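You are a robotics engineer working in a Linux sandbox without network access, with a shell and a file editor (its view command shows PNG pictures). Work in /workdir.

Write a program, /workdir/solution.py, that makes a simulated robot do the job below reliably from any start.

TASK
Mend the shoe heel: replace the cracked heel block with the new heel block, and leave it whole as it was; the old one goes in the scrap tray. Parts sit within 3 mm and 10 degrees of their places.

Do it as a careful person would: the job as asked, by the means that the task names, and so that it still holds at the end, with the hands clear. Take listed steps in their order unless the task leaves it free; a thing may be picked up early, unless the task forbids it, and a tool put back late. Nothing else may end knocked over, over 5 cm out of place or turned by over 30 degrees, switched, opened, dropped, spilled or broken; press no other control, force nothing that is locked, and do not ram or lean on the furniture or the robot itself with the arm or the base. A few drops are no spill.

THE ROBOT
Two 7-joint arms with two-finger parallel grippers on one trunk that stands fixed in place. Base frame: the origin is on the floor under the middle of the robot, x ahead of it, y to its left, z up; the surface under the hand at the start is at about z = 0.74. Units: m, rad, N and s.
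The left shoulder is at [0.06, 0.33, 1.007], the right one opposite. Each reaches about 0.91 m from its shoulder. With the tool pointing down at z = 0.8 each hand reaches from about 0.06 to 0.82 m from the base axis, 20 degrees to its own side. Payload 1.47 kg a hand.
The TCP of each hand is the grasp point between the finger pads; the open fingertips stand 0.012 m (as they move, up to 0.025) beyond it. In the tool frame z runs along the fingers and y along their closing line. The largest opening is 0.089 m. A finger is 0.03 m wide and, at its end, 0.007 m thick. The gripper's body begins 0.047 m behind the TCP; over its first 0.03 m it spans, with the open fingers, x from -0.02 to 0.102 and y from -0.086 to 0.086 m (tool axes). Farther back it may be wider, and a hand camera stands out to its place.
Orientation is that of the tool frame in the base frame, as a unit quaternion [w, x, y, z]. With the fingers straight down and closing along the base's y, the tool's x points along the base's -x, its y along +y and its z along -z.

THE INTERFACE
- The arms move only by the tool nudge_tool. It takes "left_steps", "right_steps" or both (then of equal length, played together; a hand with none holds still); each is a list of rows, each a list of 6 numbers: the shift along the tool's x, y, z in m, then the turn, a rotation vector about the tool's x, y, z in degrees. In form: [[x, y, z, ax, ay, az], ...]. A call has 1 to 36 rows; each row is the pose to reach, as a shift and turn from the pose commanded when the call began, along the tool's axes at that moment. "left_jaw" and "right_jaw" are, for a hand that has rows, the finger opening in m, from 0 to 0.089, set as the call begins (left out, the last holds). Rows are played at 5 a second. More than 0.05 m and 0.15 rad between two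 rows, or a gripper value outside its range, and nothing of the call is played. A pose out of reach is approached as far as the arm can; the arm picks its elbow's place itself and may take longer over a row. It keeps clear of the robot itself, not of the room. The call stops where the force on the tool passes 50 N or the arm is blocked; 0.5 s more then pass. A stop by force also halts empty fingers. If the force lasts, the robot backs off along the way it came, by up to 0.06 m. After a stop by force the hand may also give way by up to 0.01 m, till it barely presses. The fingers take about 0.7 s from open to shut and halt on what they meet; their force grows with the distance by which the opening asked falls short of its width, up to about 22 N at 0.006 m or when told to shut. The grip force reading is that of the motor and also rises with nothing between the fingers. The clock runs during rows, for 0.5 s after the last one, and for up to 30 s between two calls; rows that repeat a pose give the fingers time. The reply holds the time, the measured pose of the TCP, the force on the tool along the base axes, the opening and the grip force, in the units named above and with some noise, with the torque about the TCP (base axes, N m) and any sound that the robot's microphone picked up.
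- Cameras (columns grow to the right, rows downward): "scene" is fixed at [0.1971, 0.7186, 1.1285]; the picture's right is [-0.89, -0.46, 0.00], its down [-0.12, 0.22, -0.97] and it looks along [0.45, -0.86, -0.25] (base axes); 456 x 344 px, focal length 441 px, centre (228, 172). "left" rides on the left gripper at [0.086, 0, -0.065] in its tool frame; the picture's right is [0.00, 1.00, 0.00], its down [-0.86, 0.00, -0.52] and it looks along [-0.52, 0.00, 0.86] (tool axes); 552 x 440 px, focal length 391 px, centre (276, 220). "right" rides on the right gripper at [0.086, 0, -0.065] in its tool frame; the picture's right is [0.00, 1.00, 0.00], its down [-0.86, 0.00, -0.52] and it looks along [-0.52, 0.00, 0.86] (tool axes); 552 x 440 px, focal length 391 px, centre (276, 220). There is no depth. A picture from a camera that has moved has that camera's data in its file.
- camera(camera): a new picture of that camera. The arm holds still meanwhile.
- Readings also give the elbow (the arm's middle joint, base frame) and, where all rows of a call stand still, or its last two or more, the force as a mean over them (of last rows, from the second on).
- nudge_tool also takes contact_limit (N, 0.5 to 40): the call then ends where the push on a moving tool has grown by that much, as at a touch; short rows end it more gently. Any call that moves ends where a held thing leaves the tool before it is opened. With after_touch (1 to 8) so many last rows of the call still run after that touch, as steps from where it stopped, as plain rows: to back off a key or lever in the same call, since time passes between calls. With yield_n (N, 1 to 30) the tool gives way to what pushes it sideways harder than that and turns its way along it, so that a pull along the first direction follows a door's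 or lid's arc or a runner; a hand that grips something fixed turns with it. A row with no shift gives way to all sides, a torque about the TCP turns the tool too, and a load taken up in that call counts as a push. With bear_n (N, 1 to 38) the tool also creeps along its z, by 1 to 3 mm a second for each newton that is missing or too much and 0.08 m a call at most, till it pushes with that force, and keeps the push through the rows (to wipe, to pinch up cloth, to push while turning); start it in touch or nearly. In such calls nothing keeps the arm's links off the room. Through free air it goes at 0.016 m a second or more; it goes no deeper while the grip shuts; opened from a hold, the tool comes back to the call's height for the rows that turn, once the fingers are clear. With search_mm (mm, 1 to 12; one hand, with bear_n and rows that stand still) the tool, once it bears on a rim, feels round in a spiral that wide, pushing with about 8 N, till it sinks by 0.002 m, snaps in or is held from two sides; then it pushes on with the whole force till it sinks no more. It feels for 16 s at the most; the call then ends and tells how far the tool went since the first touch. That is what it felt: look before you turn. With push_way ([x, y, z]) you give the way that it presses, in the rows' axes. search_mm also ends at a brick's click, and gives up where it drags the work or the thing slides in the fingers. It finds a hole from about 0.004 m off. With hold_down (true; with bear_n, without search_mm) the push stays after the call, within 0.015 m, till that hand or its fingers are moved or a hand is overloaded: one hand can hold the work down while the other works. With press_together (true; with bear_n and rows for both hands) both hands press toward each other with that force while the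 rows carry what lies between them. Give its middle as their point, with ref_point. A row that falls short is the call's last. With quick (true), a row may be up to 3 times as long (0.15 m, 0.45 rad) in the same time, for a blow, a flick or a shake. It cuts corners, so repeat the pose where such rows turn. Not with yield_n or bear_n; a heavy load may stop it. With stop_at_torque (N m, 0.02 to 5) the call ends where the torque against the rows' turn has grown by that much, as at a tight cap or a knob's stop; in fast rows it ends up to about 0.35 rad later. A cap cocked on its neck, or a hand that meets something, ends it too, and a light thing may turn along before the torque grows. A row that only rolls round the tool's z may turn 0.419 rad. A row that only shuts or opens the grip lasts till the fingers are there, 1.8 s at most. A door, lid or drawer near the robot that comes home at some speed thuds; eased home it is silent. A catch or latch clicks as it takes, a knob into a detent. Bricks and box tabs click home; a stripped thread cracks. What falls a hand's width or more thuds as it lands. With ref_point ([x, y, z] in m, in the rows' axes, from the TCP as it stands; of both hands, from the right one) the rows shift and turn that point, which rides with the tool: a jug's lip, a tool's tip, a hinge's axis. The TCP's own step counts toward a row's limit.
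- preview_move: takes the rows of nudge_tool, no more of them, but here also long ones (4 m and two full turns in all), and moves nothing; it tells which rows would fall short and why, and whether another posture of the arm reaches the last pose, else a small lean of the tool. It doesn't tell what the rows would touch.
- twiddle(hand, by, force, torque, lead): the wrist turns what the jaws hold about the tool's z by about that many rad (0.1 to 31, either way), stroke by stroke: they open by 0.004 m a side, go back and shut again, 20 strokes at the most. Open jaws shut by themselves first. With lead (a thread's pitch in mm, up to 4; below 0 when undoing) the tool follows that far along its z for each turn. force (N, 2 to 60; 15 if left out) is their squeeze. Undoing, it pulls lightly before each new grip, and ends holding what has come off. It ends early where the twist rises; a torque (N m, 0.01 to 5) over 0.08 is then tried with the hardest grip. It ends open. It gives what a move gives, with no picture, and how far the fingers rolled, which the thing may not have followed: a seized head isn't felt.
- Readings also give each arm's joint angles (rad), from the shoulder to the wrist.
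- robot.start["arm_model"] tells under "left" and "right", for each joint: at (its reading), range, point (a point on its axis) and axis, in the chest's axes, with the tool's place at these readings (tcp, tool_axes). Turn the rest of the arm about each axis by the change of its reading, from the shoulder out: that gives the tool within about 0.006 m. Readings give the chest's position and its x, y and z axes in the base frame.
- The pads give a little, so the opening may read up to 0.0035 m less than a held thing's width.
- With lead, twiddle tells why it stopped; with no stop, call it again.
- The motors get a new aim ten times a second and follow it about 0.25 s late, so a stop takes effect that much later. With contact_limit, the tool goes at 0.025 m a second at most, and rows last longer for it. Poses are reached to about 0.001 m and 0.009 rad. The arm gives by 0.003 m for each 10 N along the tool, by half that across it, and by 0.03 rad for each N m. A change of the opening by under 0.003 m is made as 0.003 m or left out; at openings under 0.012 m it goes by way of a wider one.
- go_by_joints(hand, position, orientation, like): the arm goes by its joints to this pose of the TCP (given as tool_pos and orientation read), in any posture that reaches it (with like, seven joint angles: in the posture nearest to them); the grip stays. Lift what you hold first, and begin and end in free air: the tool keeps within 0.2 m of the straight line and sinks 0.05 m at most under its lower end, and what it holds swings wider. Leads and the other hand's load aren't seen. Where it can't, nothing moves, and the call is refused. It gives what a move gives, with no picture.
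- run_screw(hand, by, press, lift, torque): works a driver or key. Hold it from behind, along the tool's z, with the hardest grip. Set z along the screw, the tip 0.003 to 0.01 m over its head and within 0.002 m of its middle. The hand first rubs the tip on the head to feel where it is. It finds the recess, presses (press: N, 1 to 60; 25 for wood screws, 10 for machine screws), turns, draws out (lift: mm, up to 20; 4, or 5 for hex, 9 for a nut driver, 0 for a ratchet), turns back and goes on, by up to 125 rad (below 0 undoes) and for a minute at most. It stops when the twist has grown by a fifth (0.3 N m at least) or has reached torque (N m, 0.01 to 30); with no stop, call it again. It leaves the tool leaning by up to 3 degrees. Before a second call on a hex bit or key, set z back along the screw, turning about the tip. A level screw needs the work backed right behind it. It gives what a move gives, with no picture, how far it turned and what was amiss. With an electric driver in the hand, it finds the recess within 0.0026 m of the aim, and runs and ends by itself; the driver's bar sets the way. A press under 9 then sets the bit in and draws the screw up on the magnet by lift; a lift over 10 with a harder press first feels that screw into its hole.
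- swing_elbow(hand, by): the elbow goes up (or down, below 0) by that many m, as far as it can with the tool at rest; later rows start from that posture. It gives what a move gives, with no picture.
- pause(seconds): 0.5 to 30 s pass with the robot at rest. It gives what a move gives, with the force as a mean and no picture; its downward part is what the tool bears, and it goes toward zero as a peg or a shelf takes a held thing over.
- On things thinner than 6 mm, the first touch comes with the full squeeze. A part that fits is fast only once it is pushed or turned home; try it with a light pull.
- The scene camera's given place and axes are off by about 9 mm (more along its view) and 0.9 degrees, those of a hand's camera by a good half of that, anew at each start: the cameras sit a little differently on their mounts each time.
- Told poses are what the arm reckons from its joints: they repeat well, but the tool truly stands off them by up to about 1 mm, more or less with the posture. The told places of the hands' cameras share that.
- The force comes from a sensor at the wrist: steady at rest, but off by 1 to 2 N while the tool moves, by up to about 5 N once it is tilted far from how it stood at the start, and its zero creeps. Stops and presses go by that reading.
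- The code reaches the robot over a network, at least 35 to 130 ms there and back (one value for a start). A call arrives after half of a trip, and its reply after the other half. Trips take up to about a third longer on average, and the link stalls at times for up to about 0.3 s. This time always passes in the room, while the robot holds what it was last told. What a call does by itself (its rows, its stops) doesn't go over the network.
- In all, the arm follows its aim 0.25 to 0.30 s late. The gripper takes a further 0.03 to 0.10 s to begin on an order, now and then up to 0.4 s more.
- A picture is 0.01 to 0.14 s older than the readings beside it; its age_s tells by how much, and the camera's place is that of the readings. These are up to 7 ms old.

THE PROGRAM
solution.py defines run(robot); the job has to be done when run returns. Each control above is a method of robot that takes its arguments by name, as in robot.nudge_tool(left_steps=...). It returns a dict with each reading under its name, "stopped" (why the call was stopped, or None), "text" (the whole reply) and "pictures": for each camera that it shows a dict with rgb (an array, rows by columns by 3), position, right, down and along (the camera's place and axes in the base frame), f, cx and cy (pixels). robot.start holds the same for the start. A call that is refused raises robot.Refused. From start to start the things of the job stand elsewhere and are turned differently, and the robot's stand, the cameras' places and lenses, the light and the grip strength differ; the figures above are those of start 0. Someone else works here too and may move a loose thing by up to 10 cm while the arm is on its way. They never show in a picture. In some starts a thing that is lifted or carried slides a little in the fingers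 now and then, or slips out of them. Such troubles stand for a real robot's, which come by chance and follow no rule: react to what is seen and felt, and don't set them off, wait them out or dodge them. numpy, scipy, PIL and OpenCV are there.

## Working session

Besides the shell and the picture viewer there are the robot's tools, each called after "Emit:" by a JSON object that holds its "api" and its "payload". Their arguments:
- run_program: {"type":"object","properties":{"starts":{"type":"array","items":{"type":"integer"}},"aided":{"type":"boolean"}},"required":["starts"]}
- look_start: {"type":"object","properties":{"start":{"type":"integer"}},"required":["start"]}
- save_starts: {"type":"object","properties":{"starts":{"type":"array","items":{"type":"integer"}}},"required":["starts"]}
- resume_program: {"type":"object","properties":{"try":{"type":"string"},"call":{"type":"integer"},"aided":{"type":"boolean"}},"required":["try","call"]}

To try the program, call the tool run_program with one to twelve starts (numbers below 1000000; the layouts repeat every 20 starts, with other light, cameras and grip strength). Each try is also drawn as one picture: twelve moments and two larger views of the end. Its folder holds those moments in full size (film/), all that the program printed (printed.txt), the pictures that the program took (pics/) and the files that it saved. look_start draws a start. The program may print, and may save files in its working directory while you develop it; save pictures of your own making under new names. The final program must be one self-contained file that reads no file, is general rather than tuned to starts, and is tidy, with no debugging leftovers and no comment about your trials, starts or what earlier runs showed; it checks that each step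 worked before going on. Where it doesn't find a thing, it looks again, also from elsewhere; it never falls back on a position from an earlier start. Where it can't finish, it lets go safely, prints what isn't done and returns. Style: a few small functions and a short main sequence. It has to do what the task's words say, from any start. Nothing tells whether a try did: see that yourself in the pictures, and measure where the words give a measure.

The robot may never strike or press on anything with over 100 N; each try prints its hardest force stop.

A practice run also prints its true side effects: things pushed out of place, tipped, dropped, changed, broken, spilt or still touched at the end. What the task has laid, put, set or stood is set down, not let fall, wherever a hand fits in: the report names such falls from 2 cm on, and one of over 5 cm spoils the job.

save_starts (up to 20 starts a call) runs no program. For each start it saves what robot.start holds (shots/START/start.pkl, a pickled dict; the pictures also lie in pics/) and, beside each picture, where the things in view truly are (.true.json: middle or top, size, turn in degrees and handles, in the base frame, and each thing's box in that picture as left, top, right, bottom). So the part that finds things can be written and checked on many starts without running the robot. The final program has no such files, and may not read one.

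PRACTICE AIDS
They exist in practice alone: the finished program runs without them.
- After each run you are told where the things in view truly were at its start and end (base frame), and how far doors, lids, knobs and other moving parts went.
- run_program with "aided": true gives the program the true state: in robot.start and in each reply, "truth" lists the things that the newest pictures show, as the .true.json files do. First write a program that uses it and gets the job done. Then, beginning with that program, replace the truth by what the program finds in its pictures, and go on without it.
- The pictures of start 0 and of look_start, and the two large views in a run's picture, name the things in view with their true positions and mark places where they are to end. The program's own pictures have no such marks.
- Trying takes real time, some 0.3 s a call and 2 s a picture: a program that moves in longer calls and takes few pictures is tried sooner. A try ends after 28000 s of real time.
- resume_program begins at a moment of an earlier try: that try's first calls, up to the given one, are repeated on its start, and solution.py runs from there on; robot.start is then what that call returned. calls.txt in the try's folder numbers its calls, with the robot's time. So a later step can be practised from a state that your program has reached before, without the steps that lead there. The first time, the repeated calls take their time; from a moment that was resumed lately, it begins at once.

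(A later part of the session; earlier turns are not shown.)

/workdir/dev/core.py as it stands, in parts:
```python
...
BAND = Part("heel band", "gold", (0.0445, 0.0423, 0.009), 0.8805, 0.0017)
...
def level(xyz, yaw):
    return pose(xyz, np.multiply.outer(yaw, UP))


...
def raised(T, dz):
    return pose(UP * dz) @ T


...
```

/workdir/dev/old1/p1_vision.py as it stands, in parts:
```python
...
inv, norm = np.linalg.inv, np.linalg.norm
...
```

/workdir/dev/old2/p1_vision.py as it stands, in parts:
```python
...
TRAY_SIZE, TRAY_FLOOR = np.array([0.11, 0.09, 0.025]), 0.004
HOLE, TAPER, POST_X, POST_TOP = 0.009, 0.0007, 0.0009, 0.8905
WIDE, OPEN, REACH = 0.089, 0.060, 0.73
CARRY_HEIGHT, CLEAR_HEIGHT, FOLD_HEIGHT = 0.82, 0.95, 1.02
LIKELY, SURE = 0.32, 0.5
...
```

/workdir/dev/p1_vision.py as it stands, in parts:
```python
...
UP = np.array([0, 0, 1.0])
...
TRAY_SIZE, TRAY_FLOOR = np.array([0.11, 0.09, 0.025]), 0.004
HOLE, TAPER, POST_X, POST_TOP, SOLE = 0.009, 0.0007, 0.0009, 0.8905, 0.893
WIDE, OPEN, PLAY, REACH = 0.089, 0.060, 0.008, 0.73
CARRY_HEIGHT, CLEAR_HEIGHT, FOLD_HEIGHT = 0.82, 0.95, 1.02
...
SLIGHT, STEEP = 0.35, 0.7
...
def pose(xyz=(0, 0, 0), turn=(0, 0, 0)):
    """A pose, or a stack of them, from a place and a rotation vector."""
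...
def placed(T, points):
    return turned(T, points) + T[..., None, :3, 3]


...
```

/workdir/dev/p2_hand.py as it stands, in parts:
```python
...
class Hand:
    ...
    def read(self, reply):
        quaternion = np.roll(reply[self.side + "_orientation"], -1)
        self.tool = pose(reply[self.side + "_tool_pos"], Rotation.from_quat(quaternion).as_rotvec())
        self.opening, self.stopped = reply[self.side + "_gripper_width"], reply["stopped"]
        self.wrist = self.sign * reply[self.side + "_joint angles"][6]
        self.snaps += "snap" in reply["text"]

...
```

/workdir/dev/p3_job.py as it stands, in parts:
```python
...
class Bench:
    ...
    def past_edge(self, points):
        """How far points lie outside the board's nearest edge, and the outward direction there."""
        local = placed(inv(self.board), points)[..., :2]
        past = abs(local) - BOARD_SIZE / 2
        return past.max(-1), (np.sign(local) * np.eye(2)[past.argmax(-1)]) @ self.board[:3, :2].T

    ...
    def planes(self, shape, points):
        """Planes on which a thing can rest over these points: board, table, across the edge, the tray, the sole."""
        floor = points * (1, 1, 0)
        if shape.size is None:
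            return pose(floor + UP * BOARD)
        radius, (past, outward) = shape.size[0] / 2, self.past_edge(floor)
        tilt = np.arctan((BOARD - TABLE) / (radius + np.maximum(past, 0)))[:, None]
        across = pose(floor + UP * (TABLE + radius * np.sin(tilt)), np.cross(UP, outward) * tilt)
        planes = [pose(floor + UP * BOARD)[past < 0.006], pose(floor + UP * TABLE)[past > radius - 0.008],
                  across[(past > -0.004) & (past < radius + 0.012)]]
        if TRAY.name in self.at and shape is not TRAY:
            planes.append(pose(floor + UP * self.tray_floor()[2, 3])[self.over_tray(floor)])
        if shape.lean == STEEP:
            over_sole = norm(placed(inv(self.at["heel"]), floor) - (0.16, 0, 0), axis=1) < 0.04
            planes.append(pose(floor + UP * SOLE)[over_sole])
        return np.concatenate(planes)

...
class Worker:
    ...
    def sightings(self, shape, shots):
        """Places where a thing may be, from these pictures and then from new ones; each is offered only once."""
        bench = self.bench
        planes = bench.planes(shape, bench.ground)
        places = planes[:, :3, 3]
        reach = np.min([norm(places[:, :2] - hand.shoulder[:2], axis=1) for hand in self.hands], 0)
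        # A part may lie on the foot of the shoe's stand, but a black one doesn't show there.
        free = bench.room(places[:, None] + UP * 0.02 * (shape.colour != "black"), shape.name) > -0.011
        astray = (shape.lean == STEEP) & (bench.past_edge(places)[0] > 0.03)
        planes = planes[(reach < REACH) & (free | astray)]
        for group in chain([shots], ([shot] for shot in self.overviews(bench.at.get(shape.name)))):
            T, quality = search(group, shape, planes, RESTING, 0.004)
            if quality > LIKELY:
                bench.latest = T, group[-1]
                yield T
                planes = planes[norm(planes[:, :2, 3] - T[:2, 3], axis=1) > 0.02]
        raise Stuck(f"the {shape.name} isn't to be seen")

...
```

```bash
cd /workdir && sed -n 800,1102p solution.py
```

```text
                self.bench.at[shape.name] = T
                hand, view = station(T)
                self.go(hand, view, OPEN)
                shots[:] = [hand.look()]
                T = self.bench.measure(shots[0], shape, T)
                if T is None:
                    break
                if station(T)[0] is hand and apart(station(T)[1], view) < 0.012:
                    break
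            if T is not None:
                return T

    def on_heel(self, part):
        """Look from straight above whether the part is the topmost on the post."""
        above = self.bench.at["heel"][:3, 3] + UP * (part.seat + 0.08)
        self.go(self.hand, downward(above, heading(self.hand.aim)), OPEN)
        return self.bench.topmost(self.hand.look(), part)

    # ------------------------------------------------------------ taking

    def seat_ease(self, part):
        """How well each hand serves with each of the four grips at the part's seat."""
        tools = self.bench.seats(part)[:, None] @ grips(part)
        return np.array([self.bench.ease(hand, tools, "heel").max(0) for hand in self.hands])

    def choose(self, part, T, tools, liking, but, opening=OPEN):
        """The best hand and pose for taking a part at T, with the fingertips off the bench, and the ease of it."""
        tips = placed(tools, np.r_[hand_points(OPEN), hand_points(part.size[1])])
        rises = np.maximum(self.bench.surface(tips) + 0.001 - tips[..., 2], 0).max(-1)
        bites = T[2, 3] + abs(T[2, :3]) @ part.size / 2 - tips[..., 2].min(-1) - rises
        tools = pose(np.outer(rises, UP)) @ tools
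        ease = np.array([self.bench.ease(hand, tools, but, opening) for hand in self.hands])
        ease -= 2 * ramp(bites, 0.006, 0.002) + sum(apart(tools, miss) < 0.006 for miss in self.misses)
        index, best = np.unravel_index((ease + liking).argmax(), ease.shape)
        return self.hands[index], tools[best], ease[index, best]

    def best_grip(self, part, T, but):
        """Choose among the four grips; one that serves at the seat too, or that a hand is poised for, is liked."""
        tools = T @ grips(part, T)
        poised = np.array([apart(hand.tool @ pose(UP * 0.03), tools) < 0.036 for hand in self.hands])
        liking = 0.5 * np.maximum(self.seat_ease(part), -1.2) + GRIP_LIKING + 0.12 * poised + [[0.05], [0]]
        return self.choose(part, T, tools, liking, but)

    def best_pinch(self, part, T):
        """Choose among pinches, any way round, upright or leaning, deep or shallow, for a part that is hard to get at."""
        yaw, lean, rise = grid(circle(12), span(0.5, 0.25), (0, 0.007)).T
        tools = downward(T[:3, 3], heading(T) + yaw) @ pose(turn=np.outer(lean, (0, 1, 0)))
        left, right = flanks(part, inv(tools) @ T)
        tools = tools @ pose(np.c_[0.018 * lean, (left + right) / 2, -0.02 - rise])
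        liking = -0.5 * abs(lean) - 50 * (right - left) - 20 * rise
        return self.choose(part, T, tools, liking, part.name, part.size[1] + PLAY)

    def straddle(self, part, tool):
        """Bring the open fingers gently down round a part. A pose that they can't get to is avoided from then on."""
        self.hand.feel(tool)
        if apart(self.hand.tool, tool) > 0.004:
            self.misses.append(tool)
            raise Mishap(f"the fingers didn't get down round the {part.name}")

    def pull_clear(self, part, T):
        """Shift a part that lies too close to something into the open."""
        bench, (hand, tool, _) = self.bench, self.best_pinch(part, T)
        self.go(hand, tool @ pose(-UP * 0.14), np.ptp(flanks(part, inv(tool) @ T)) + PLAY)
        self.straddle(part, tool)
        hand.move(jaw=0, rest=5)
        if hand.opening < 0.006 or hand.feel(tool @ pose(-UP * 0.035)) < -0.01:
            self.misses.append(tool)
            raise Mishap(f"the {part.name} couldn't be pulled clear")
        shifts = (bench.spots - hand.aim[:3, 3]) * (1, 1, 0)
        ways = pose(np.linspace(0, shifts, 8)[1:]) @ hand.aim
        scores = bench.ease(hand, ways, part.name).mean(0) + 2 * bench.openness(bench.spots, part.name)
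        hand.feel(ways[-1, np.argmax(scores - norm(shifts, axis=1))])
        hand.feel(hand.aim, beyond=hand.aim[2, 3] - TABLE)
        bench.at[part.name] = hand.tool @ inv(tool) @ T
        hand.let_go()

    def pick(self, part):
        """Take a part off the heel or up from the bench. False for a cracked block that lies wedged in the tray."""
        bench, on_heel = self.bench, part in self.bench.stack
        shape = heel_shape(bench.stack) if on_heel else part_shape(part, part in self.dropped)
        inner = pose(UP * part.seat * on_heel)

        def station(T):
            hand, tool, _ = self.best_grip(part, T @ inner, shape.name)
            return hand, tool @ pose(-UP * 0.06)

        T = self.close_in(shape, station)
        if not on_heel and self.best_grip(part, T, part.name)[2] < CRAMPED:
            if part is OLD and bench.in_tray(T) and len(self.misses) > 2:
                return False
            self.pull_clear(part, T)
            T = self.close_in(shape, station)
        hand, view = station(T)
        tool = view @ pose(UP * 0.06)
        self.go(hand, view, OPEN)
        self.straddle(part, tool)
        seen = bench.measure(hand.look(), shape, T, enough=FAINT)
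        if seen is None or apart(seen, T) > 0.006:
            raise Mishap(f"the {part.name} has moved")
        if apart(hand.tool, seen @ inv(T) @ tool) > 0.0012:
            hand.feel(seen @ inv(T) @ tool)
        hand.grasp(part, seen @ inner)
        bench.at.pop(part.name, None)
        bench.stack = [other for other in bench.stack if other is not part]
        hand.back_off(0.055 if on_heel else 0.03, step=0.008)
        if hand.stopped:
            raise Mishap(f"the {part.name} doesn't come free")
        return True

    def turn_over(self):
        """Pass the held part to the other hand, which takes it by the face that the first one has free."""
        giver, part = self.hand, self.hand.part
        taker = self.hands[giver is self.hands[0]]
        ready = {giver: downward((0.45, 0.2 * giver.sign, 1.15), 0),
                 taker: downward((0.45, 0.2 * taker.sign, 1.15), taker.sign * np.pi / 2)}
        self.go(giver, ready[giver])
        giver.travel(flipped(pose((0.45, 0, 1.15), (-giver.sign * np.pi / 2 * round(abs(giver.hold[2, 2])), 0, 0))))
        giver.look()
        T = giver.tool @ giver.hold
        T = T if T[1, 2] * taker.sign > 0 else flipped(T)
        tool = min(T @ grips(part), key=lambda tool: tool[2, 0])
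        try:
            taker.travel(*taker.way(ready[taker]), tool @ pose(-UP * 0.05), jaw=OPEN)
            taker.feel(tool)
            taker.grasp(part, T)
            self.hand = taker
            giver.let_go()
        finally:
            if not taker.part:
                taker.let_go()
            for hand in (taker, giver):
                hand.travel(hand.aim @ pose(-UP * 0.05), ready[hand])

    # ------------------------------------------------------------ putting

    def set_down(self, seat, leeway):
        """Lower the held part till it rests at this pose, or within leeway of it, and leave it there."""
        hand, part = self.hand, self.hand.part
        self.go(hand, raised(seat @ inv(hand.hold), 0.05))
        hand.look()
        tool = seat @ inv(hand.hold)
        left = hand.feel(raised(tool, 0.006)) + 0.006
        if not hand.stopped:
            left = hand.feel(tool, beyond=0.008, step=0.002, limit=3)
        if not -0.006 < left < leeway:
            raise Mishap(f"the {part.name} found no rest where it was to go")
        self.bench.at[part.name] = hand.tool @ hand.hold
        hand.let_go()

    def park(self):
        """Lay the held part on a bare spot from which a hand can take it on to its seat."""
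        hand, part, bench = self.hand, self.hand.part, self.bench
        spots, now = bench.spots[norm(bench.spots[:, :2] - hand.shoulder[:2], axis=1) < 0.7], hand.tool @ hand.hold
        if not len(spots):
            raise Stuck(f"there is no bare spot for the {part.name}")
        poses = level(spots[:, None] + UP * part.size[2] / 2, heading(bench.seats(part)[0]) + circle(8)).reshape(-1, 4, 4)
        onward = np.stack([bench.ease(taker, poses[:, None] @ grips(part)) for taker in self.hands], 1)
        scores = bench.ease(hand, poses @ inv(hand.hold)) + bench.openness(poses[:, :3, 3])
        scores += (onward + self.seat_ease(part) + GRIP_LIKING).max((1, 2))
        scores -= 0.5 * apart(poses, now) + 0.03 * abs(wrap(heading(poses) - heading(now)))
        seat = poses[scores.argmax()]
        try:
            self.set_down(seat, 0.016)
        except Mishap:
            bench.spots = bench.spots[norm(bench.spots - seat[:3, 3], axis=1) > 0.05 * bool(hand.part)]
            raise

    def scrap(self):
        """Set the held block down in the tray, and see that it lies there."""
        hand, part, bench = self.hand, self.hand.part, self.bench

        def best_seat():
            seats, now = bench.seats(part), hand.tool @ hand.hold
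            scores = bench.ease(hand, seats @ inv(hand.hold), opening=part.size[1] + PLAY)
            scores -= 3 * norm(seats[:, :2, 3] - bench.at[TRAY.name][:2, 3], axis=1)
            return seats[np.argmax(scores - 0.04 * abs(wrap(heading(seats) - heading(now))))]

        def station(tray):
            return hand, downward(tray[:3, 3] + UP * 0.17, heading(best_seat() @ inv(hand.hold))) @ pose((-0.02, 0, 0))

        self.close_in(TRAY, station)
        self.set_down(best_seat(), 0.006)
        T = bench.measure(hand.look(), part_shape(part), bench.at[part.name])
        self.close_in(TRAY, station)
        if T is None or not bench.in_tray(T):
            raise Mishap(f"the {part.name} isn't seen in the tray")

    def line_up(self):
        """Bring the held part just over the post, once all is seen to be ready. Returns the tool's pose at the seat."""
        hand, part, below = self.hand, self.hand.part, self.bench.stack[-1]
        above = POST_TOP - part.seat + part.size[2] / 2

        def seated(heel):
            return heel @ pose(UP * part.seat) @ inv(hand.hold)

        heel = self.close_in(heel_shape(self.bench.stack),
                             lambda heel: (hand, raised(seated(heel), above + 0.035) @ pose((-0.03, 0, 0))))
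        if below is not LIFT and not self.bench.topmost(hand.look(), below):
            self.park()
            if not self.on_heel(below):
                self.carry(below, self.mount)
            raise Mishap(f"the {below.name} had to be seen to first")
        if hand.overhang() > 0.002:
            raise Mishap(f"the {part.name} has shifted too far in the fingers")
        hand.move(raised(seated(heel), above + 0.012), step=0.02)
        hand.move(raised(seated(heel), above + 0.005), step=0.004)
        return seated(heel)

    def mount(self):
        """Slide the held part onto the post, push it home if it is the tip, and see that it sits."""
        hand, part, snaps, tool = self.hand, self.hand.part, self.hand.snaps, self.line_up()
        if hand.feel(tool, beyond=0.002, step=0.002, limit=7) > 0.003 or part is TIP:
            hand.move(rest=3, bear_n=8, search_mm=4)
        # A search that has found the post ends with a stop.
        if hand.tool[2, 3] - tool[2, 3] > (0.005 if hand.stopped else 0.003):
            if part is TIP and part in self.dropped:
                hand.back_off(0.05)
                self.turn_over()
            raise Mishap(f"the {part.name} didn't slide onto the post")
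        if part is TIP:
            hand.move(rest=12, bear_n=20)
        hand.let_go()
        if not self.on_heel(part):
            raise Mishap(f"the {part.name} isn't seen on the heel")
        if part is TIP and hand.snaps == snaps:
            self.press_home()

    def press_home(self):
        """Push the tip down with the shut fingertips."""
        hand, snaps = self.hand, self.hand.snaps
        top = TIP.seat + TIP.size[2] / 2 + finger_reach(0.01)
        tool = downward(placed(self.bench.at["heel"], [(POST_X, 0, top)])[0], heading(hand.aim))
        hand.move(raised(tool, 0.015), jaw=0.01, rest=4)
        hand.feel(tool, beyond=0.002, step=0.003)
        hand.move(rest=15, bear_n=32)
        hand.back_off(0.05)
        if hand.snaps == snaps:
            raise Mishap("the tip wasn't heard to snap home")

    # ------------------------------------------------------------ whole steps

    def carry(self, part, put=None):
        """Take a part and park it, or put it at its seat. A grip that doesn't serve is changed on the bench."""
        self.misses = []
        for _ in range(12):
            try:
                fresh = not self.hand.part
                if fresh and not self.pick(part):
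                    return
                if self.hand.hold[2, 2] > -0.5:
                    self.turn_over()
                tools = self.bench.seats(part) @ inv(self.hand.hold)
                if put and fresh and self.bench.ease(self.hand, tools, "heel", part.size[1] + PLAY).max() > -1.2:
                    return put()
                self.park()
                if not put:
                    return
            except Mishap as mishap:
                print(f"Trying again: {mishap}.")
                self.recover(part)
        raise Stuck(f"the {part.name} couldn't be brought to its place")

    def recover(self, part):
        """Get the hand clear after a mishap, and work out where to look for the part."""
        hand, bench = self.hand, self.bench
        if hand.part:
            return hand.back_off(0.05)
        if part.name not in bench.at and part not in bench.stack:
            below = hand.tool[:3, 3] * (1, 1, 0)
            height = bench.surface(below[None])[0] + part.size[2] / 2
            bench.at[part.name] = level(below + UP * height, heading(hand.tool))
            self.dropped.add(part)
        hand.let_go()
        guess = bench.at.get(part.name, bench.at["heel"])
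        distance = norm(guess[:2, 3] - bench.at["heel"][:2, 3])
        if distance < 0.15 and not self.on_heel(part) and distance > 0.05:
            bench.at[part.name] = guess

    def withdraw(self, *errors):
        """Set down whatever is still held, and bring both hands clear."""
        for _ in range(3):
            with suppress(*errors):
                if self.hand.part:
                    self.park()
        for hand in sorted(self.hands, key=lambda hand: hand is not self.hand):
            with suppress(*errors):
                self.go(hand, hand.home)


def run(robot):
    worker, errors = Worker(robot), (Stuck, Mishap, robot.Refused)
    steps = [("taking off the tip", TIP, None), ("taking off the band", BAND, None),
             ("scrapping the cracked block", OLD, worker.scrap), ("fitting the new block", NEW, worker.mount),
             ("putting back the band", BAND, worker.mount), ("pressing on the tip", TIP, worker.mount)]
    try:
        worker.survey()
        while steps:
            worker.carry(*steps[0][1:])
            steps.pop(0)
        print("The heel is mended.")
    except errors as reason:
        print(f"Stopped: {reason}. Not done: {', '.join(step[0] for step in steps)}.")
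    worker.withdraw(*errors)
```

```bash
cd /workdir && cat dev/build.sh && cat dev/res.py && cat dev/t46.py | head -50 && ls runs/039_start217 runs/039_start217/pics | head -60 && cat runs/039_start217/printed.txt && sed -n 25,60p runs/039_start217/calls.txt | cut -c1-150
```

```text
#!/bin/bash
cd /workdir
cat dev/p1_vision.py dev/p2_hand.py dev/p3_job.py > dev/core.py
if [ "$1" = final ]; then cp dev/core.py solution.py; else cat dev/core.py dev/dbg.py > solution.py; fi
if [ "$1" = drop ] || [ "$1" = cramp ] || [ "$1" = res ] || [ "$1" = edge ] || [ "$1" = tray ]; then cat dev/$1.py >> solution.py; echo "SEED = ${2:-0}" >> solution.py; fi
python3 -c "import solution" && wc -l solution.py


# ---- resume harness: carry on from a state in which tip and band are off the heel
_Worker_init, _survey = Worker.__init__, Worker.survey
def _run(robot):
    real = robot.r
    start = dict(robot.start)
    _bi.print([k for k in start if not k.startswith(('left', 'right'))])
    if 'arm_model' not in start:
        start['arm_model'] = {s: {'point': [[0.06, 0.33 * g, 0.0]]} for s, g in (('left', 1), ('right', -1))}
    rep = robot.nudge_tool(left_steps=[[0, 0, -0.04 * k, 0, 0, 0] for k in (1, 2, 3, 3, 3)], left_jaw=0.089, right_steps=[[0] * 6] * 5, right_jaw=0.089)
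    pics = {}; start.update(rep)
    for s in ('left', 'right'):
        rep = robot.camera(camera=s); pics[s] = rep['pictures'][s]
    start.update(rep); start['pictures'] = pics
    robot.start = start
    worker, errors = Worker(robot), (Stuck, Mishap, robot.Refused)
    init = Bench.__init__
    def bench_init(self, *a):
        init(self, *a); self.stack = [LIFT, OLD]
    Bench.__init__ = bench_init
    try:
        worker.survey()
        worker.bench.at[TIP.name] = level((0.492, 0.205, 0.7575), np.radians(-109))
        worker.bench.at[BAND.name] = level((0.48, 0.26, 0.7565), 0)
        worker.dropped.add(BAND)
        for step in [(BAND, None), (OLD, worker.scrap), (NEW, worker.mount), (BAND, worker.mount), (TIP, worker.mount)]:
            worker.carry(*step)
        print("The heel is mended.")
    except errors as reason:
        print(f"Stopped: {reason}.")
    worker.withdraw(*errors)
import sys,pickle,time,glob; sys.path.insert(0,'dev')
from core import *
from multiprocessing import Pool
P={p.name:p for p in (OLD,NEW,BAND,TIP)}
def shot_of(e):
    s=Shot(e['pic'],e['mount'])
    for k in (1,-1):
        across=k*(e['opening']/2+np.array([-0.0005,0.016]))
        s.hide(grid((-0.016,0.018),across,(-0.04,finger_reach(e['opening'])-0.001)))
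    s.camera=e['tool']@e['mount']; return s
def truth(e,name):
    t=[t for t in e['truth'] or [] if t['name']==name and 'centre' in t]
    return t[0] if t else None
def cases():
    out=[]
    for f in sorted(glob.glob('runs/0[23]*/log.pkl')):
        if int(f[5:8])<22: continue
        L=pickle.load(open(f,'rb'))
        for i in range(4,len(L)):
            e,p=L[i],L[i-1]
            if e['part'] or p['part'] or abs(e['opening']-0.06)>0.002: continue
            for edges,T,q,name in e.get('found',[])[:1]:
                if name not in P or T is None: continue
                t,tp=truth(e,name),truth(p,name)
                prev=[x for x in p.get('found',[]) if x[3]==name and x[1] is not None]
                if not t or not tp or not prev or norm(np.subtract(t['centre'],tp['centre']))>0.002: continue
                if not 22<(t.get('tilt') or 0)<80 and not 100<(t.get('tilt') or 0)<158: continue
                if norm(prev[-1][1][:2,3]-t['centre'][:2])>0.03: continue
                out.append((f,i,name))
    return out
def job(c):
    f,i,name=c; L=pickle.load(open(f,'rb')); e,p=L[i],L[i-1]; t=truth(e,name)
    T0,q0=e['found'][0][1:3]; near=[x for x in p['found'] if x[3]==name and x[1] is not None][-1][1]
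    shots=[shot_of(p),shot_of(e)]; shape=part_shape(P[name],True)
    base=norm(shots[0].camera[:3,3]-shots[1].camera[:3,3])
    T=near; t0=time.time()
    points=T[:3,3]+grid(span(0.012,0.004),span(0.012,0.004),[0])
    points=np.concatenate([points+unit(shots[0].camera[:3,3]-T[:3,3])*up for up in span(0.02,0.007)+0.012])
    T,q=max([search(shots,shape,pose(points,lean)@inv(shape.stances[0]),FREE,0.002) for lean in grid(span(shape.lean,SLIGHT),span(shape.lean,SLIGHT),[0])],key=lambda m:m[1])
    err=lambda T:1000*norm(T[:3,3]-t['centre']) if T is not None else -1
    return '%s:%d %s tilt %d base %.2f | old q%.2f e%.0f | two q%.2f e%.0f t%.0f %.0fs'%(f[5:8]+'_'+f[14:-8],i,P[name].colour,t['tilt'],base,q0,err(T0),q,err(T),np.degrees(np.arccos(abs(T[2,2]))) if T is not None else 0,time.time()-t0)
if __name__=='__main__':
    C=cases(); print(len(C))
    with Pool(2) as pool:
        for r in pool.imap(job,C[-44:]): print(r,flush=True)
runs/039_start217:
calls.txt
film
film.png
pics
printed.txt
solution.py

runs/039_start217/pics:
000_left.json
000_left.png
000_right.json
000_right.png
000_scene.json
000_scene.png
006_right.json
006_right.png
012_left.json
012_left.png
016_left.json
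016_left.png
023_right.json
023_right.png
026_right.json
026_right.png
032_right.json
032_right.png
040_right.json
040_right.png
043_right.json
043_right.png
051_right.json
051_right.png
053_right.json
053_right.png
056_right.json
056_right.png
059_right.json
059_right.png
062_right.json
062_right.png
064_right.json
064_right.png
068_right.json
068_right.png
070_right.json
070_right.png
073_right.json
073_right.png
079_left.json
079_left.png
082_left.json
082_left.png
088_right.json
088_right.png
093_left.json
093_left.png
098_right.json
098_right.png
104_left.json
Trying again: the heel band slipped out of the fingers.
Stopped: the heel band isn't to be seen. Not done: taking off the band, scrapping the cracked block, fitting the new block, putting back the band, pressing on the tip.
25 46.0 s camera
26 48.7 s nudge_tool
27 50.3 s nudge_tool
28 51.9 s nudge_tool
29 53.5 s nudge_tool
30 58.1 s nudge_tool
31 58.3 s camera
32 59.6 s nudge_tool
33 62.9 s nudge_tool
34 62.9 s camera
35 65.1 s nudge_tool
36 67.4 s nudge_tool
37 69.0 s nudge_tool
38 70.6 s nudge_tool
39 72.0 s nudge_tool
40 72.1 s camera
41 73.6 s nudge_tool
42 73.7 s camera
43 85.6 s nudge_tool
44 85.6 s camera
45 104.7 s nudge_tool
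46 104.7 s camera
47 123.1 s nudge_tool
48 123.1 s camera
49 129.5 s nudge_tool
50 129.6 s camera
51 151.1 s nudge_tool
52 151.2 s camera
53 158.0 s nudge_tool
54 158.1 s camera
55 181.2 s nudge_tool
56 181.3 s camera
57 184.6 s nudge_tool
58 189.3 s go_by_joints
59 194.3 s nudge_tool
60 195.8 s nudge_tool
```

```bash
cd /workdir && cat dev/dbg.py | head -80; cat runs/039_start217/log.txt 2>/dev/null | tail -30 | cut -c1-260
```

```text
# ================= debugging wrapper (development only)
import pickle as _pk, traceback as _tb, time as _tm, builtins as _bi
_LOG, _TXT, _TRUTH = [], [], {}
_clock = [0.0, 0]
def _say(*a):
    _TXT.append('%6.1f c%-3d ' % tuple(_clock) + ' '.join(str(x) for x in a))
def print(*a):
    _say('PRINT', *a); _bi.print('%.0f' % _clock[0], *a)
def _fmt(T):
    return 'None' if T is None else '(%.4f %.4f %.4f) y%.1f t%.1f' % (*T[:3, 3], np.degrees(heading(T)), np.degrees(np.arccos(min(1, abs(T[2, 2])))))
def _err(T, name, dz=0):
    t = _TRUTH.get(name)
    if T is None or t is None: return ''
    d = (T[:3, 3] + dz * T[:3, 2] - t['centre']) * 1000
    return 'ERR %.1f %.1f %.1f yaw %.1f (true tilt %s)' % (*d, np.degrees(wrap(heading(T) - np.radians(t['yaw']))), t.get('tilt'))
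class _Proxy:
    def __init__(s, robot): s.r = robot; s.start = robot.start; s.Refused = robot.Refused; s.n = 0
    def __getattr__(s, name):
        def call(**kw):
            rep = getattr(s.r, name)(**kw); _clock[1] += 1
            if 'time_s' in rep: _clock[0] = rep['time_s']
            if name == 'camera':
                _TRUTH.clear(); _TRUTH.update({t['name']: t for t in rep.get('truth', []) if 'centre' in t})
            elif name == 'nudge_tool':
                h = 'left' if 'left_steps' in kw else 'right'
                extra = [l for l in rep['text'].split('\n') if l.strip() and not l.startswith(('left_', 'right_', 'chest', 'time_s', 'left joints', 'right joints'))]
                _say('   ', h[0], len(kw[h + '_steps']), {k: v for k, v in kw.items() if 'steps' not in k} or '', rep[h + '_tool_pos'], 'F', rep[h + '_force'], 'w', rep[h + '_gripper_width'], 'j7 %.0f' % np.degrees(rep[h + '_joint angles'][6]), 'E', rep[h + '_elbow'], (rep['stopped'] or '')[:90], [e[:150] for e in extra if not e.startswith('stopped')] or '')
            elif name == 'go_by_joints':
                h = kw['hand']; _say('   J', h[0], rep[h + '_tool_pos'], 'E', rep[h + '_elbow'], rep[h + '_joint angles'], np.round(kw['like'], 2), rep['stopped'] or '', [l[:150] for l in rep['text'].split('\n') if l.strip() and not l.startswith(('left_', 'right_', 'chest', 'time_s', 'left joints', 'right joints'))] or '')
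            for h in ('left', 'right'):
                if h + '_elbow' in rep: _cur[h] = max(_cur.get(h, 0), abs(rep[h + '_elbow'][1])) if _clock[0] > 20 else 0
            return rep
        return call
_look, _search, _mh, _play = Hand.look, search, Hand.measure_hold, Hand.play
_cur = {}
def _wrap_look(self):
    cam = self.robot.camera
    def spy(**kw):
        rep = cam(**kw); _cur['pic'] = rep['pictures'][self.side]; _cur['truth'] = rep.get('truth'); return rep
    self.robot.camera = spy
    entry = dict(side=self.side, tool=self.tool, opening=self.opening, part=self.part and self.part.name, hold=self.hold, t=_clock[0])
    _say('LOOK #%d' % len(_LOG), self.side, _fmt(self.tool)); _LOG.append(entry)
    try: shot = _look(self)
    finally:
        del self.robot.camera
        entry.update(pic=_cur['pic'], truth=_cur['truth'], mount=self.mount, hold_after=self.hold)
    shot.index = len(_LOG) - 1
    return shot
Hand.look = _wrap_look
def search(shots, shape, places, spread, slack, turns=24):
    t0 = _tm.process_time(); T, q = _search(shots, shape, places, spread, slack, turns)
    if _cur.get('quiet'): return T, q
    _say('  search', shape.name, shape.colour, [s.index for s in shots], len(places), turns, 'free' if spread is FREE else '', 'q %.2f' % q, _fmt(T), _err(T, 'heel lift', 0.847) if shape.name == 'heel' else _err(T, shape.name), '%.1fs' % (_tm.process_time() - t0))
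    _LOG[shots[-1].index].setdefault('found', []).append((shape.edges, T, q, shape.name))
    return T, q
_match = Bench.match
def _wrap_match(self, shot, shape, near):
    t0 = _tm.process_time(); _cur['quiet'] = True; T, q = _match(self, shot, shape, near); _cur['quiet'] = False
    _say('  match', shape.name, shape.colour, shot.index, 'q %.2f' % q, 'moved %.1f' % (1000 * apart(T, near)), _fmt(T), _err(T, 'heel lift', 0.847) if shape.name == 'heel' else _err(T, shape.name), '%.1fs' % (_tm.process_time() - t0))
    _LOG[shot.index].setdefault('found', []).append((shape.edges, T, q, shape.name))
    return T, q
Bench.match = _wrap_match
_bf = best_fit
def best_fit(*a):
    out = _bf(*a)
    if out[1] > _cur.get('share', 0) + 0.1: _cur['share'] = out[1]; _cur['T'] = out[0]
    return out
def _wrap_mh(self, shot):
    before = self.hold; _cur['share'] = 0; _cur['T'] = self.hold; _mh(self, shot); o = offset(before, self.hold)
    _say('  hold', self.part.name, 'q %.2f' % _cur['share'], 'at', (self.hold[:3, 3] * 1000).round(1), 'change', (o[:3] * 1000).round(1), np.degrees(o[3:]).round(1), _err(self.tool @ self.hold, self.part.name))
    _LOG[-1].setdefault('found', []).append((part_shape(self.part).edges, self.tool @ _cur['T'], _cur['share'], 'hold'))
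Hand.measure_hold = _wrap_mh
def _trace(cls, name):
    f = getattr(cls, name)
    def g(self, *a, **k):
        _say('>>', name, *[x.name for x in a if hasattr(x, 'name')], *[_fmt(x) for x in a if isinstance(x, np.ndarray) and x.shape == (4, 4)])
        out = f(self, *a, **k)
        if name == 'feel': _say('<< left %.1f mm' % (out * 1000))
```

```bash
cd /workdir && ls runs/039_start217/pics | grep png | tr '\n' ' '; python3 - <<'E'
import cv2,glob,numpy as np
fs=['043_right','051_right','053_right','056_right','059_right','062_right']
im=[cv2.imread(f'runs/039_start217/pics/{f}.png') for f in fs]
for i,f in zip(im,fs): cv2.putText(i,f,(5,20),0,0.7,(0,0,255),2)
m=np.vstack([np.hstack(im[:3]),np.hstack(im[3:])])
cv2.imwrite('pics/m.png',m)
E
```

```text
000_left.png 000_right.png 000_scene.png 006_right.png 012_left.png 016_left.png 023_right.png 026_right.png 032_right.png 040_right.png 043_right.png 051_right.png 053_right.png 056_right.png 059_right.png 062_right.png 064_right.png 068_right.png 070_right.png 073_right.png 079_left.png 082_left.png 088_right.png 093_left.png 098_right.png 104_left.png 110_right.png 114_right.png 116_right.png 122_left.png 127_right.png 
```

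View /workdir/pics/m.png

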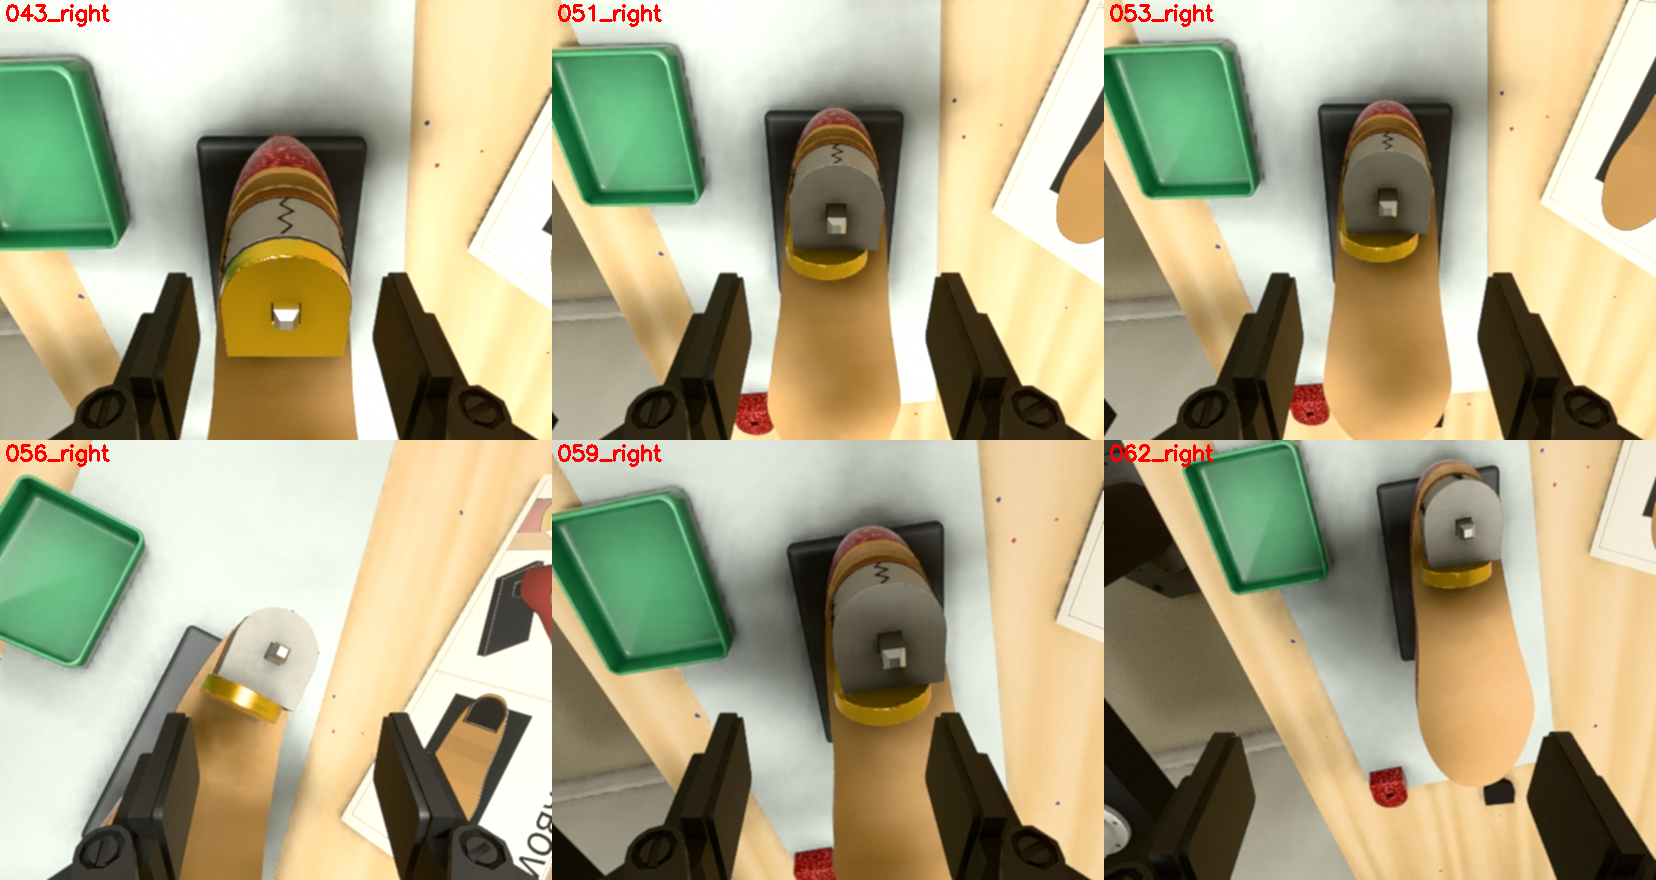

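```bash
cd /workdir && mkdir -p dev/v3 && cp dev/p1_vision.py dev/p2_hand.py dev/p3_job.py dev/v3/ && cat dev/drop.py && grep -n "SOLE\|^SHOE\|^HEEL" dev/p*.py | cut -c1-170 && python3 - <<'E'
import re
p=open('dev/p1_vision.py').read()
p=p.replace('HOLE, TAPER, POST_X, POST_TOP, SOLE = 0.009, 0.0007, 0.0009, 0.8905, 0.893\n','HOLE, TAPER, POST_X, POST_TOP = 0.009, 0.0007, 0.0009, 0.8905\nARCH_X, ARCH_Z = (0.03, 0.12), (0.843, 0.893)\n')
open('dev/p1_vision.py','w').write(p)
for f in ('dev/p2_hand.py','dev/p3_job.py'):
    p=open(f).read()
    old='''            over_sole = norm(placed(inv(self.at["heel"]), floor) - (0.16, 0, 0), axis=1) < 0.04
            planes.append(pose(floor + UP * SOLE)[over_sole])
'''
    new='''            x, y, _ = placed(inv(self.at["heel"]), floor).T
            planes.append(pose(floor + np.outer(np.interp(x, ARCH_X, ARCH_Z), UP))[(abs(x - 0.11) < 0.09) & (abs(y) < 0.03)])
'''
    p=p.replace(old,new)
    p=p.replace("astray = (shape.lean == STEEP) & (bench.past_edge(places)[0] > 0.03)","astray = (shape.lean == STEEP) & ((bench.past_edge(places)[0] > 0.03) | (places[:, 2] > CARRY_HEIGHT))")
    open(f,'w').write(p)
E
diff <(cat dev/v3/p1_vision.py dev/v3/p2_hand.py dev/v3/p3_job.py) <(cat dev/p1_vision.py dev/p2_hand.py dev/p3_job.py); dev/build.sh
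```

```text
# ---- stress test: let the held part go at a random point of a carry
import zlib as _z
_DROPS = {}
_travel = Hand.travel
def _drop_travel(self, *goals, jaw=None):
    if not _DROPS:
        rng = np.random.default_rng(_z.crc32(self.robot.start['pictures']['scene']['rgb'].tobytes()) + SEED)
        _DROPS.update(rng=rng, n=0, at=set(rng.choice(8, 2, replace=False).tolist()))
    if self.part and len(goals) > 3:
        _DROPS['n'] += 1
        if _DROPS['n'] - 1 in _DROPS['at']:
            k = int(_DROPS['rng'].integers(1, len(goals)))
            part = self.part
            self.move(*goals[:k], rest=0)
            self.part = None
            _bi.print('DROP', part.name, self.tool[:3, 3].round(3)); _say('DROP', part.name)
            self.move(*goals[k:k + 2], jaw=0.07, rest=2)
            self.move(jaw=0.0, rest=4)
            raise Mishap(f"the {part.name} slipped out of the fingers")
    return _travel(self, *goals, jaw=jaw)
Hand.travel = _drop_travel
dev/p1_vision.py:18:HOLE, TAPER, POST_X, POST_TOP, SOLE = 0.009, 0.0007, 0.0009, 0.8905, 0.893
dev/p1_vision.py:27:SHOE = [((0.07, 0, 0.752), (0.174, 0.098, 0.024)), ((0.01, 0, 0.80), (0.08, 0.06, 0.09)),
dev/p1_vision.py:29:HEEL = (0, 0, 0.87), (0.05, 0.05, 0.052)
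dev/p3_job.py:51:            planes.append(pose(floor + UP * SOLE)[over_sole])
18c18,19
< HOLE, TAPER, POST_X, POST_TOP, SOLE = 0.009, 0.0007, 0.0009, 0.8905, 0.893
---
> HOLE, TAPER, POST_X, POST_TOP = 0.009, 0.0007, 0.0009, 0.8905
> ARCH_X, ARCH_Z = (0.03, 0.12), (0.843, 0.893)
619,620c620,621
<             over_sole = norm(placed(inv(self.at["heel"]), floor) - (0.16, 0, 0), axis=1) < 0.04
<             planes.append(pose(floor + UP * SOLE)[over_sole])
---
>             x, y, _ = placed(inv(self.at["heel"]), floor).T
>             planes.append(pose(floor + np.outer(np.interp(x, ARCH_X, ARCH_Z), UP))[(abs(x - 0.11) < 0.09) & (abs(y) < 0.03)])
785c786
<         astray = (shape.lean == STEEP) & (bench.past_edge(places)[0] > 0.03)
---
>         astray = (shape.lean == STEEP) & ((bench.past_edge(places)[0] > 0.03) | (places[:, 2] > CARRY_HEIGHT))
1194 solution.py
```

Emit:
{"api": "run_program", "payload": {"starts": [217], "aided": true}}

```text
start 217: the program ran to its end; ended at 215 s after 118 calls; force stops 0; side effects: none; picture: runs/040_start217/film.png
truly, at the start (base frame, m): upturned shoe middle [0.632, -0.099, 0.823], turned -96.0 degrees; heel lift middle [0.641, -0.015, 0.847], turned -96.0 degrees; new heel block middle [0.517, -0.344, 0.764], turned 90.0 degrees; heel band middle [0.641, -0.015, 0.88], turned -96.0 degrees; rubber heel tip middle [0.641, -0.015, 0.891], turned -96.0 degrees; cracked heel block middle [0.641, -0.015, 0.863], turned -96.0 degrees; scrap tray top [0.494, 0.002, 0.756], turned -95.0 degrees; scrap tray middle [0.494, 0.002, 0.764], turned -95.0 degrees; heel work board middle [0.6, -0.053, 0.746], turned -88.0 degrees
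truly, at the end (base frame, m): upturned shoe middle [0.632, -0.098, 0.823], turned -96.0 degrees; heel lift middle [0.641, -0.014, 0.847], turned -96.0 degrees; new heel block middle [0.641, -0.014, 0.863], turned -96.0 degrees; heel band middle [0.641, -0.014, 0.88], turned -97.0 degrees; rubber heel tip middle [0.641, -0.015, 0.891], turned -96.0 degrees; cracked heel block middle [0.495, 0.002, 0.768], turned 176.0 degrees; scrap tray top [0.494, 0.002, 0.756], turned -95.0 degrees
208 The heel is mended.
t=215 calls=118 pics=29 elbows 0.31 0.42
```

```bash
cd /workdir && python3 - <<'E'
p=open('dev/res.py').read()
p=p.replace("level((0.492, 0.205, 0.7575), np.radians(-109))","level((0.60, -0.36, 0.7575), np.radians(-96))")
p=p.replace("level((0.48, 0.26, 0.7565), 0)","raised(worker.bench.at['heel'], BAND.seat + 0.01)")
p=p.replace("rep = robot.nudge_tool(left_steps=[[0, 0, -0.04 * k, 0, 0, 0] for k in (1, 2, 3, 3, 3)], left_jaw=0.089, right_steps=[[0] * 6] * 5, right_jaw=0.089)","rep = robot.nudge_tool(right_steps=[[0, 0, -0.04 * k, 0, 0, 0] for k in (1, 2, 3, 3, 3)], left_jaw=0.089, left_steps=[[0] * 6] * 5, right_jaw=0.089)")
open('dev/res.py','w').write(p)
E
dev/build.sh res
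```

```text
1227 solution.py
```

Emit:
{"api": "resume_program", "payload": {"try": "039_start217", "call": 38, "aided": true}}

```text
start 217: the program ran to its end; ended at 544 s after 191 calls; force stops 0; side effects: none; picture: runs/041_start217/film.png
truly, at the start (base frame, m): upturned shoe middle [0.632, -0.099, 0.823], turned -96.0 degrees; heel lift middle [0.641, -0.015, 0.847], turned -96.0 degrees; new heel block middle [0.517, -0.344, 0.764], turned 90.0 degrees; heel band middle [0.641, -0.015, 0.88], turned -96.0 degrees; rubber heel tip middle [0.641, -0.015, 0.891], turned -96.0 degrees; cracked heel block middle [0.641, -0.015, 0.863], turned -96.0 degrees; scrap tray top [0.494, 0.002, 0.756], turned -95.0 degrees; scrap tray middle [0.494, 0.002, 0.764], turned -95.0 degrees; heel work board middle [0.6, -0.053, 0.746], turned -88.0 degrees
truly, at the end (base frame, m): upturned shoe middle [0.631, -0.099, 0.823], turned -96.0 degrees; heel lift middle [0.64, -0.015, 0.847], turned -99.0 degrees; new heel block middle [0.539, -0.472, 0.752], turned -96.0 degrees; heel band middle [0.632, -0.035, 0.863], turned -96.0 degrees; rubber heel tip middle [0.659, -0.487, 0.745], turned -98.0 degrees; cracked heel block middle [0.496, 0.001, 0.768], turned 174.0 degrees; scrap tray top [0.494, 0.001, 0.756], turned -95.0 degrees
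['stopped', 'text', 'time_s', 'chest position', 'chest axes', 'truth', 'pictures', 'arm_model']
134 Trying again: the fingers didn't get down round the heel band.
281 Trying again: the new heel block didn't slide onto the post.
332 Trying again: the new heel block didn't slide onto the post.
382 Trying again: the new heel block didn't slide onto the post.
433 Trying again: the new heel block didn't slide onto the post.
472 Trying again: the new heel block didn't slide onto the post.
518 Trying again: the new heel block didn't slide onto the post.
536 Stopped: the new heel block couldn't be brought to its place.
t=544 calls=191 pics=43 elbows 0.38 0.43
```

```bash
cd /workdir && grep -v "^ *[0-9.]* c[0-9]* *   [lr] \|hold" runs/041_start217/log.txt | sed -n 1,62p | cut -c1-210
```

```text
  75.5 c5      J r [0.3297, -0.1997, 1.1498] E [-0.035, -0.3829, 1.2841] [0.496, -0.552, -0.031, 2.019, -0.014, 1.676, -2.33] [ 0.45 -0.6   0.    2.1   0.    1.7  -2.34]  
  75.5 c5   LOOK #0 right (0.3297 -0.1997 1.1498) y160.3 t0.2
  79.0 c8      J r [0.3, -0.4204, 1.1303] E [-0.085, -0.282, 1.2631] [-0.328, -0.714, -0.019, 2.176, -0.012, 1.677, -1.541] [-0.36 -0.6   0.    2.1   0.    1.7  -1.56]  
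  82.0 c10     J l [0.3305, 0.1997, 1.1504] E [-0.0368, 0.3788, 1.284] [0.464, -0.55, -0.01, 2.018, -0.005, 1.674, -2.339] [ 0.45 -0.6   0.    2.1   0.    1.7  -2.34]  
  82.0 c10  LOOK #1 left (0.3305 0.1997 1.1504) y-160.0 t0.0
  85.0 c13     J l [0.3495, -0.0006, 1.1498] E [0.081, 0.3129, 1.3032] [1.038, -0.091, -0.175, 1.613, -0.014, 1.623, -2.278] [ 0.85 -0.6   0.    2.1   0.    1.7  -2.29]  
  85.0 c13  LOOK #2 left (0.3495 -0.0006 1.1498) y-180.0 t0.4
  85.0 c14    search heel grey [0, 1, 2] 16631 24  q 0.66 (0.6439 -0.0131 -0.0004) y-97.5 t0.0 ERR 2.8 0.7 -0.4 yaw -0.5 (true tilt 0) 2.6s
  85.0 c14    search scrap tray green [0, 1, 2] 17688 24  q 0.56 (0.4945 0.0026 0.7643) y84.8 t0.0 ERR 0.5 0.6 0.3 yaw 179.8 (true tilt 0) 0.3s
  85.0 c14    search new heel block red [0, 1, 2] 17898 24  q 0.70 (0.5191 -0.3447 0.7642) y89.7 t0.0 ERR 2.1 -0.7 0.2 yaw -0.3 (true tilt 0) 0.3s
  85.0 c14  >> pick heel band
  93.0 c16     J l [0.2998, 0.4202, 1.13] E [-0.0839, 0.2811, 1.2632] [-0.333, -0.712, -0.017, 2.175, -0.009, 1.681, -1.541] [-0.36 -0.6   0.    2.1   0.    1.7  -1.56]  
  97.8 c17  LOOK #3 right (0.6424 -0.0141 0.9696) y82.6 t0.1
  97.8 c18    match heel band gold 3 q 0.55 moved 131.2 (0.6404 -0.0143 0.7736) y-64.1 t37.7 ERR 7.4 27.7 -92.4 yaw 10.9 (true tilt 89) 7.0s
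 107.8 c19  LOOK #4 right (0.6413 -0.0649 0.9462) y116.0 t37.8
 107.8 c20    match heel band gold 4 q 0.49 moved 48.5 (0.6277 -0.0086 0.7731) y-95.3 t88.9 ERR -5.3 33.4 -92.9 yaw -20.3 (true tilt 89) 12.2s
 107.8 c20    search heel band gold [4] 18315 24  q 0.52 (0.6340 -0.0419 0.8642) y173.5 t90.0 ERR 1.0 0.1 -1.8 yaw -111.5 (true tilt 89) 0.5s
 125.6 c21  LOOK #5 right (0.6318 -0.0418 0.9526) y-6.5 t0.2
 125.6 c22    match heel band gold 5 q 0.70 moved 1.4 (0.6347 -0.0420 0.8644) y171.9 t89.9 ERR 1.7 0.0 -1.6 yaw -113.1 (true tilt 89) 0.4s
 125.6 c22  >> pull_clear heel band (0.6347 -0.0420 0.8644) y171.9 t89.9
 127.5 c23  >> straddle heel band (0.6347 -0.0420 0.8844) y-8.1 t0.0
 127.5 c23  >> feel (0.6347 -0.0420 0.8844) y-8.1 t0.0
 133.6 c24  << left 16.7 mm
 133.6 c24  PRINT Trying again: the fingers didn't get down round the heel band.
 133.6 c24  >> recover heel band
 136.8 c26  >> on_heel heel band
 138.5 c27  LOOK #6 right (0.6435 -0.0131 0.9603) y-8.3 t0.1
 138.5 c28    match heel grey 6 q 0.67 moved 3.2 (0.6419 -0.0154 0.0004) y-96.3 t0.0 ERR 0.8 -1.5 0.4 yaw 0.7 (true tilt 0) 0.1s
 138.5 c28    match heel gold 6 q 0.52 moved 2.8 (0.6422 -0.0153 -0.0002) y-96.0 t0.0 ERR 0.6 -1.5 -0.2 yaw 1.0 (true tilt 0) 0.1s
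 138.5 c28  >> pick heel band
 142.6 c29  LOOK #7 right (0.6435 -0.0141 0.9709) y82.6 t0.1
 142.6 c30    match heel band gold 7 q 0.40 moved 7.5 (0.6426 -0.0097 0.8901) y-88.2 t0.0 ERR 9.6 32.3 24.1 yaw -14.2 (true tilt 89) 6.5s
 142.6 c30    search heel band gold [7] 18315 24  q 0.42 (0.6772 -0.1269 0.7732) y-89.9 t90.0 ERR 44.2 -84.9 -92.8 yaw -15.9 (true tilt 89) 0.8s
 152.0 c31  LOOK #8 right (0.6774 -0.1290 0.9319) y90.2 t0.1
 152.0 c32    match heel band gold 8 q 0.39 moved 47.3 (0.6661 -0.1127 0.7742) y174.2 t89.7 ERR 33.1 -70.7 -91.8 yaw -111.8 (true tilt 89) 10.9s
 164.8 c33  LOOK #9 right (0.5877 -0.0435 1.0298) y90.2 t0.2
 164.8 c34    search heel band gold [9] 18280 24  q 0.50 (0.6516 -0.4119 0.7445) y-93.1 t0.0 ERR 18.6 -369.9 -121.5 yaw -19.1 (true tilt 89) 1.3s
 171.2 c35  LOOK #10 right (0.6511 -0.4140 0.8256) y86.9 t0.1
 171.2 c36    match heel band gold 10 q 0.40 moved 2.1 (0.6534 -0.4109 0.7439) y-95.1 t0.0 ERR 20.4 -368.9 -122.1 yaw -21.1 (true tilt 89) 12.3s
 184.3 c37  >> straddle heel band (0.6532 -0.4129 0.7647) y84.9 t0.0
 184.3 c37  >> feel (0.6532 -0.4129 0.7647) y84.9 t0.0
 187.7 c38  << left 0.1 mm
 187.7 c38  LOOK #11 right (0.6534 -0.4130 0.7648) y84.9 t0.1
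 187.7 c39    match heel band gold 11 q 0.37 moved 0.8 (0.6534 -0.4112 0.7442) y-96.1 t0.0 ERR 20.4 -369.2 -121.8 yaw -22.1 (true tilt 89) 13.2s
 204.4 c41  >> park
 204.4 c41  >> set_down (0.6585 -0.4887 0.7445) y-97.5 t0.0
 207.1 c42  LOOK #12 right (0.6585 -0.4912 0.8154) y82.6 t0.3
 207.1 c43  >> feel (0.6583 -0.4903 0.7713) y82.5 t0.1
 209.8 c44  << left 0.1 mm
 209.8 c44  >> feel (0.6583 -0.4903 0.7653) y82.5 t0.1
 211.8 c45  << left -0.1 mm
 215.0 c47  >> pick cracked heel block
 220.1 c48  LOOK #13 right (0.6447 -0.0152 0.9463) y82.5 t0.1
 220.1 c49    match heel grey 13 q 0.79 moved 2.4 (0.6418 -0.0140 -0.0000) y-95.6 t0.0 ERR 0.3 -0.4 -0.0 yaw 1.4 (true tilt 0) 0.2s
 221.8 c50  >> straddle cracked heel block (0.6410 -0.0164 0.8863) y84.4 t0.0
 221.8 c50  >> feel (0.6410 -0.0164 0.8863) y84.4 t0.0
 225.3 c51  << left -0.1 mm
 225.3 c51  LOOK #14 right (0.6410 -0.0166 0.8862) y84.5 t0.3
 225.3 c52    match heel grey 14 q 0.78 moved 0.9 (0.6424 -0.0134 0.0003) y-95.7 t0.1 ERR 0.3 -0.4 0.3 yaw 1.3 (true tilt 0) 0.2s
 229.9 c54  >> scrap
 233.9 c55  LOOK #15 right (0.4748 0.0042 0.9343) y-5.4 t0.1
 233.9 c56    match scrap tray green 15 q 0.75 moved 2.4 (0.4964 0.0013 0.7644) y85.1 t0.0 ERR 2.4 -0.7 0.4 yaw -179.9 (true tilt 0) 0.1s
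```

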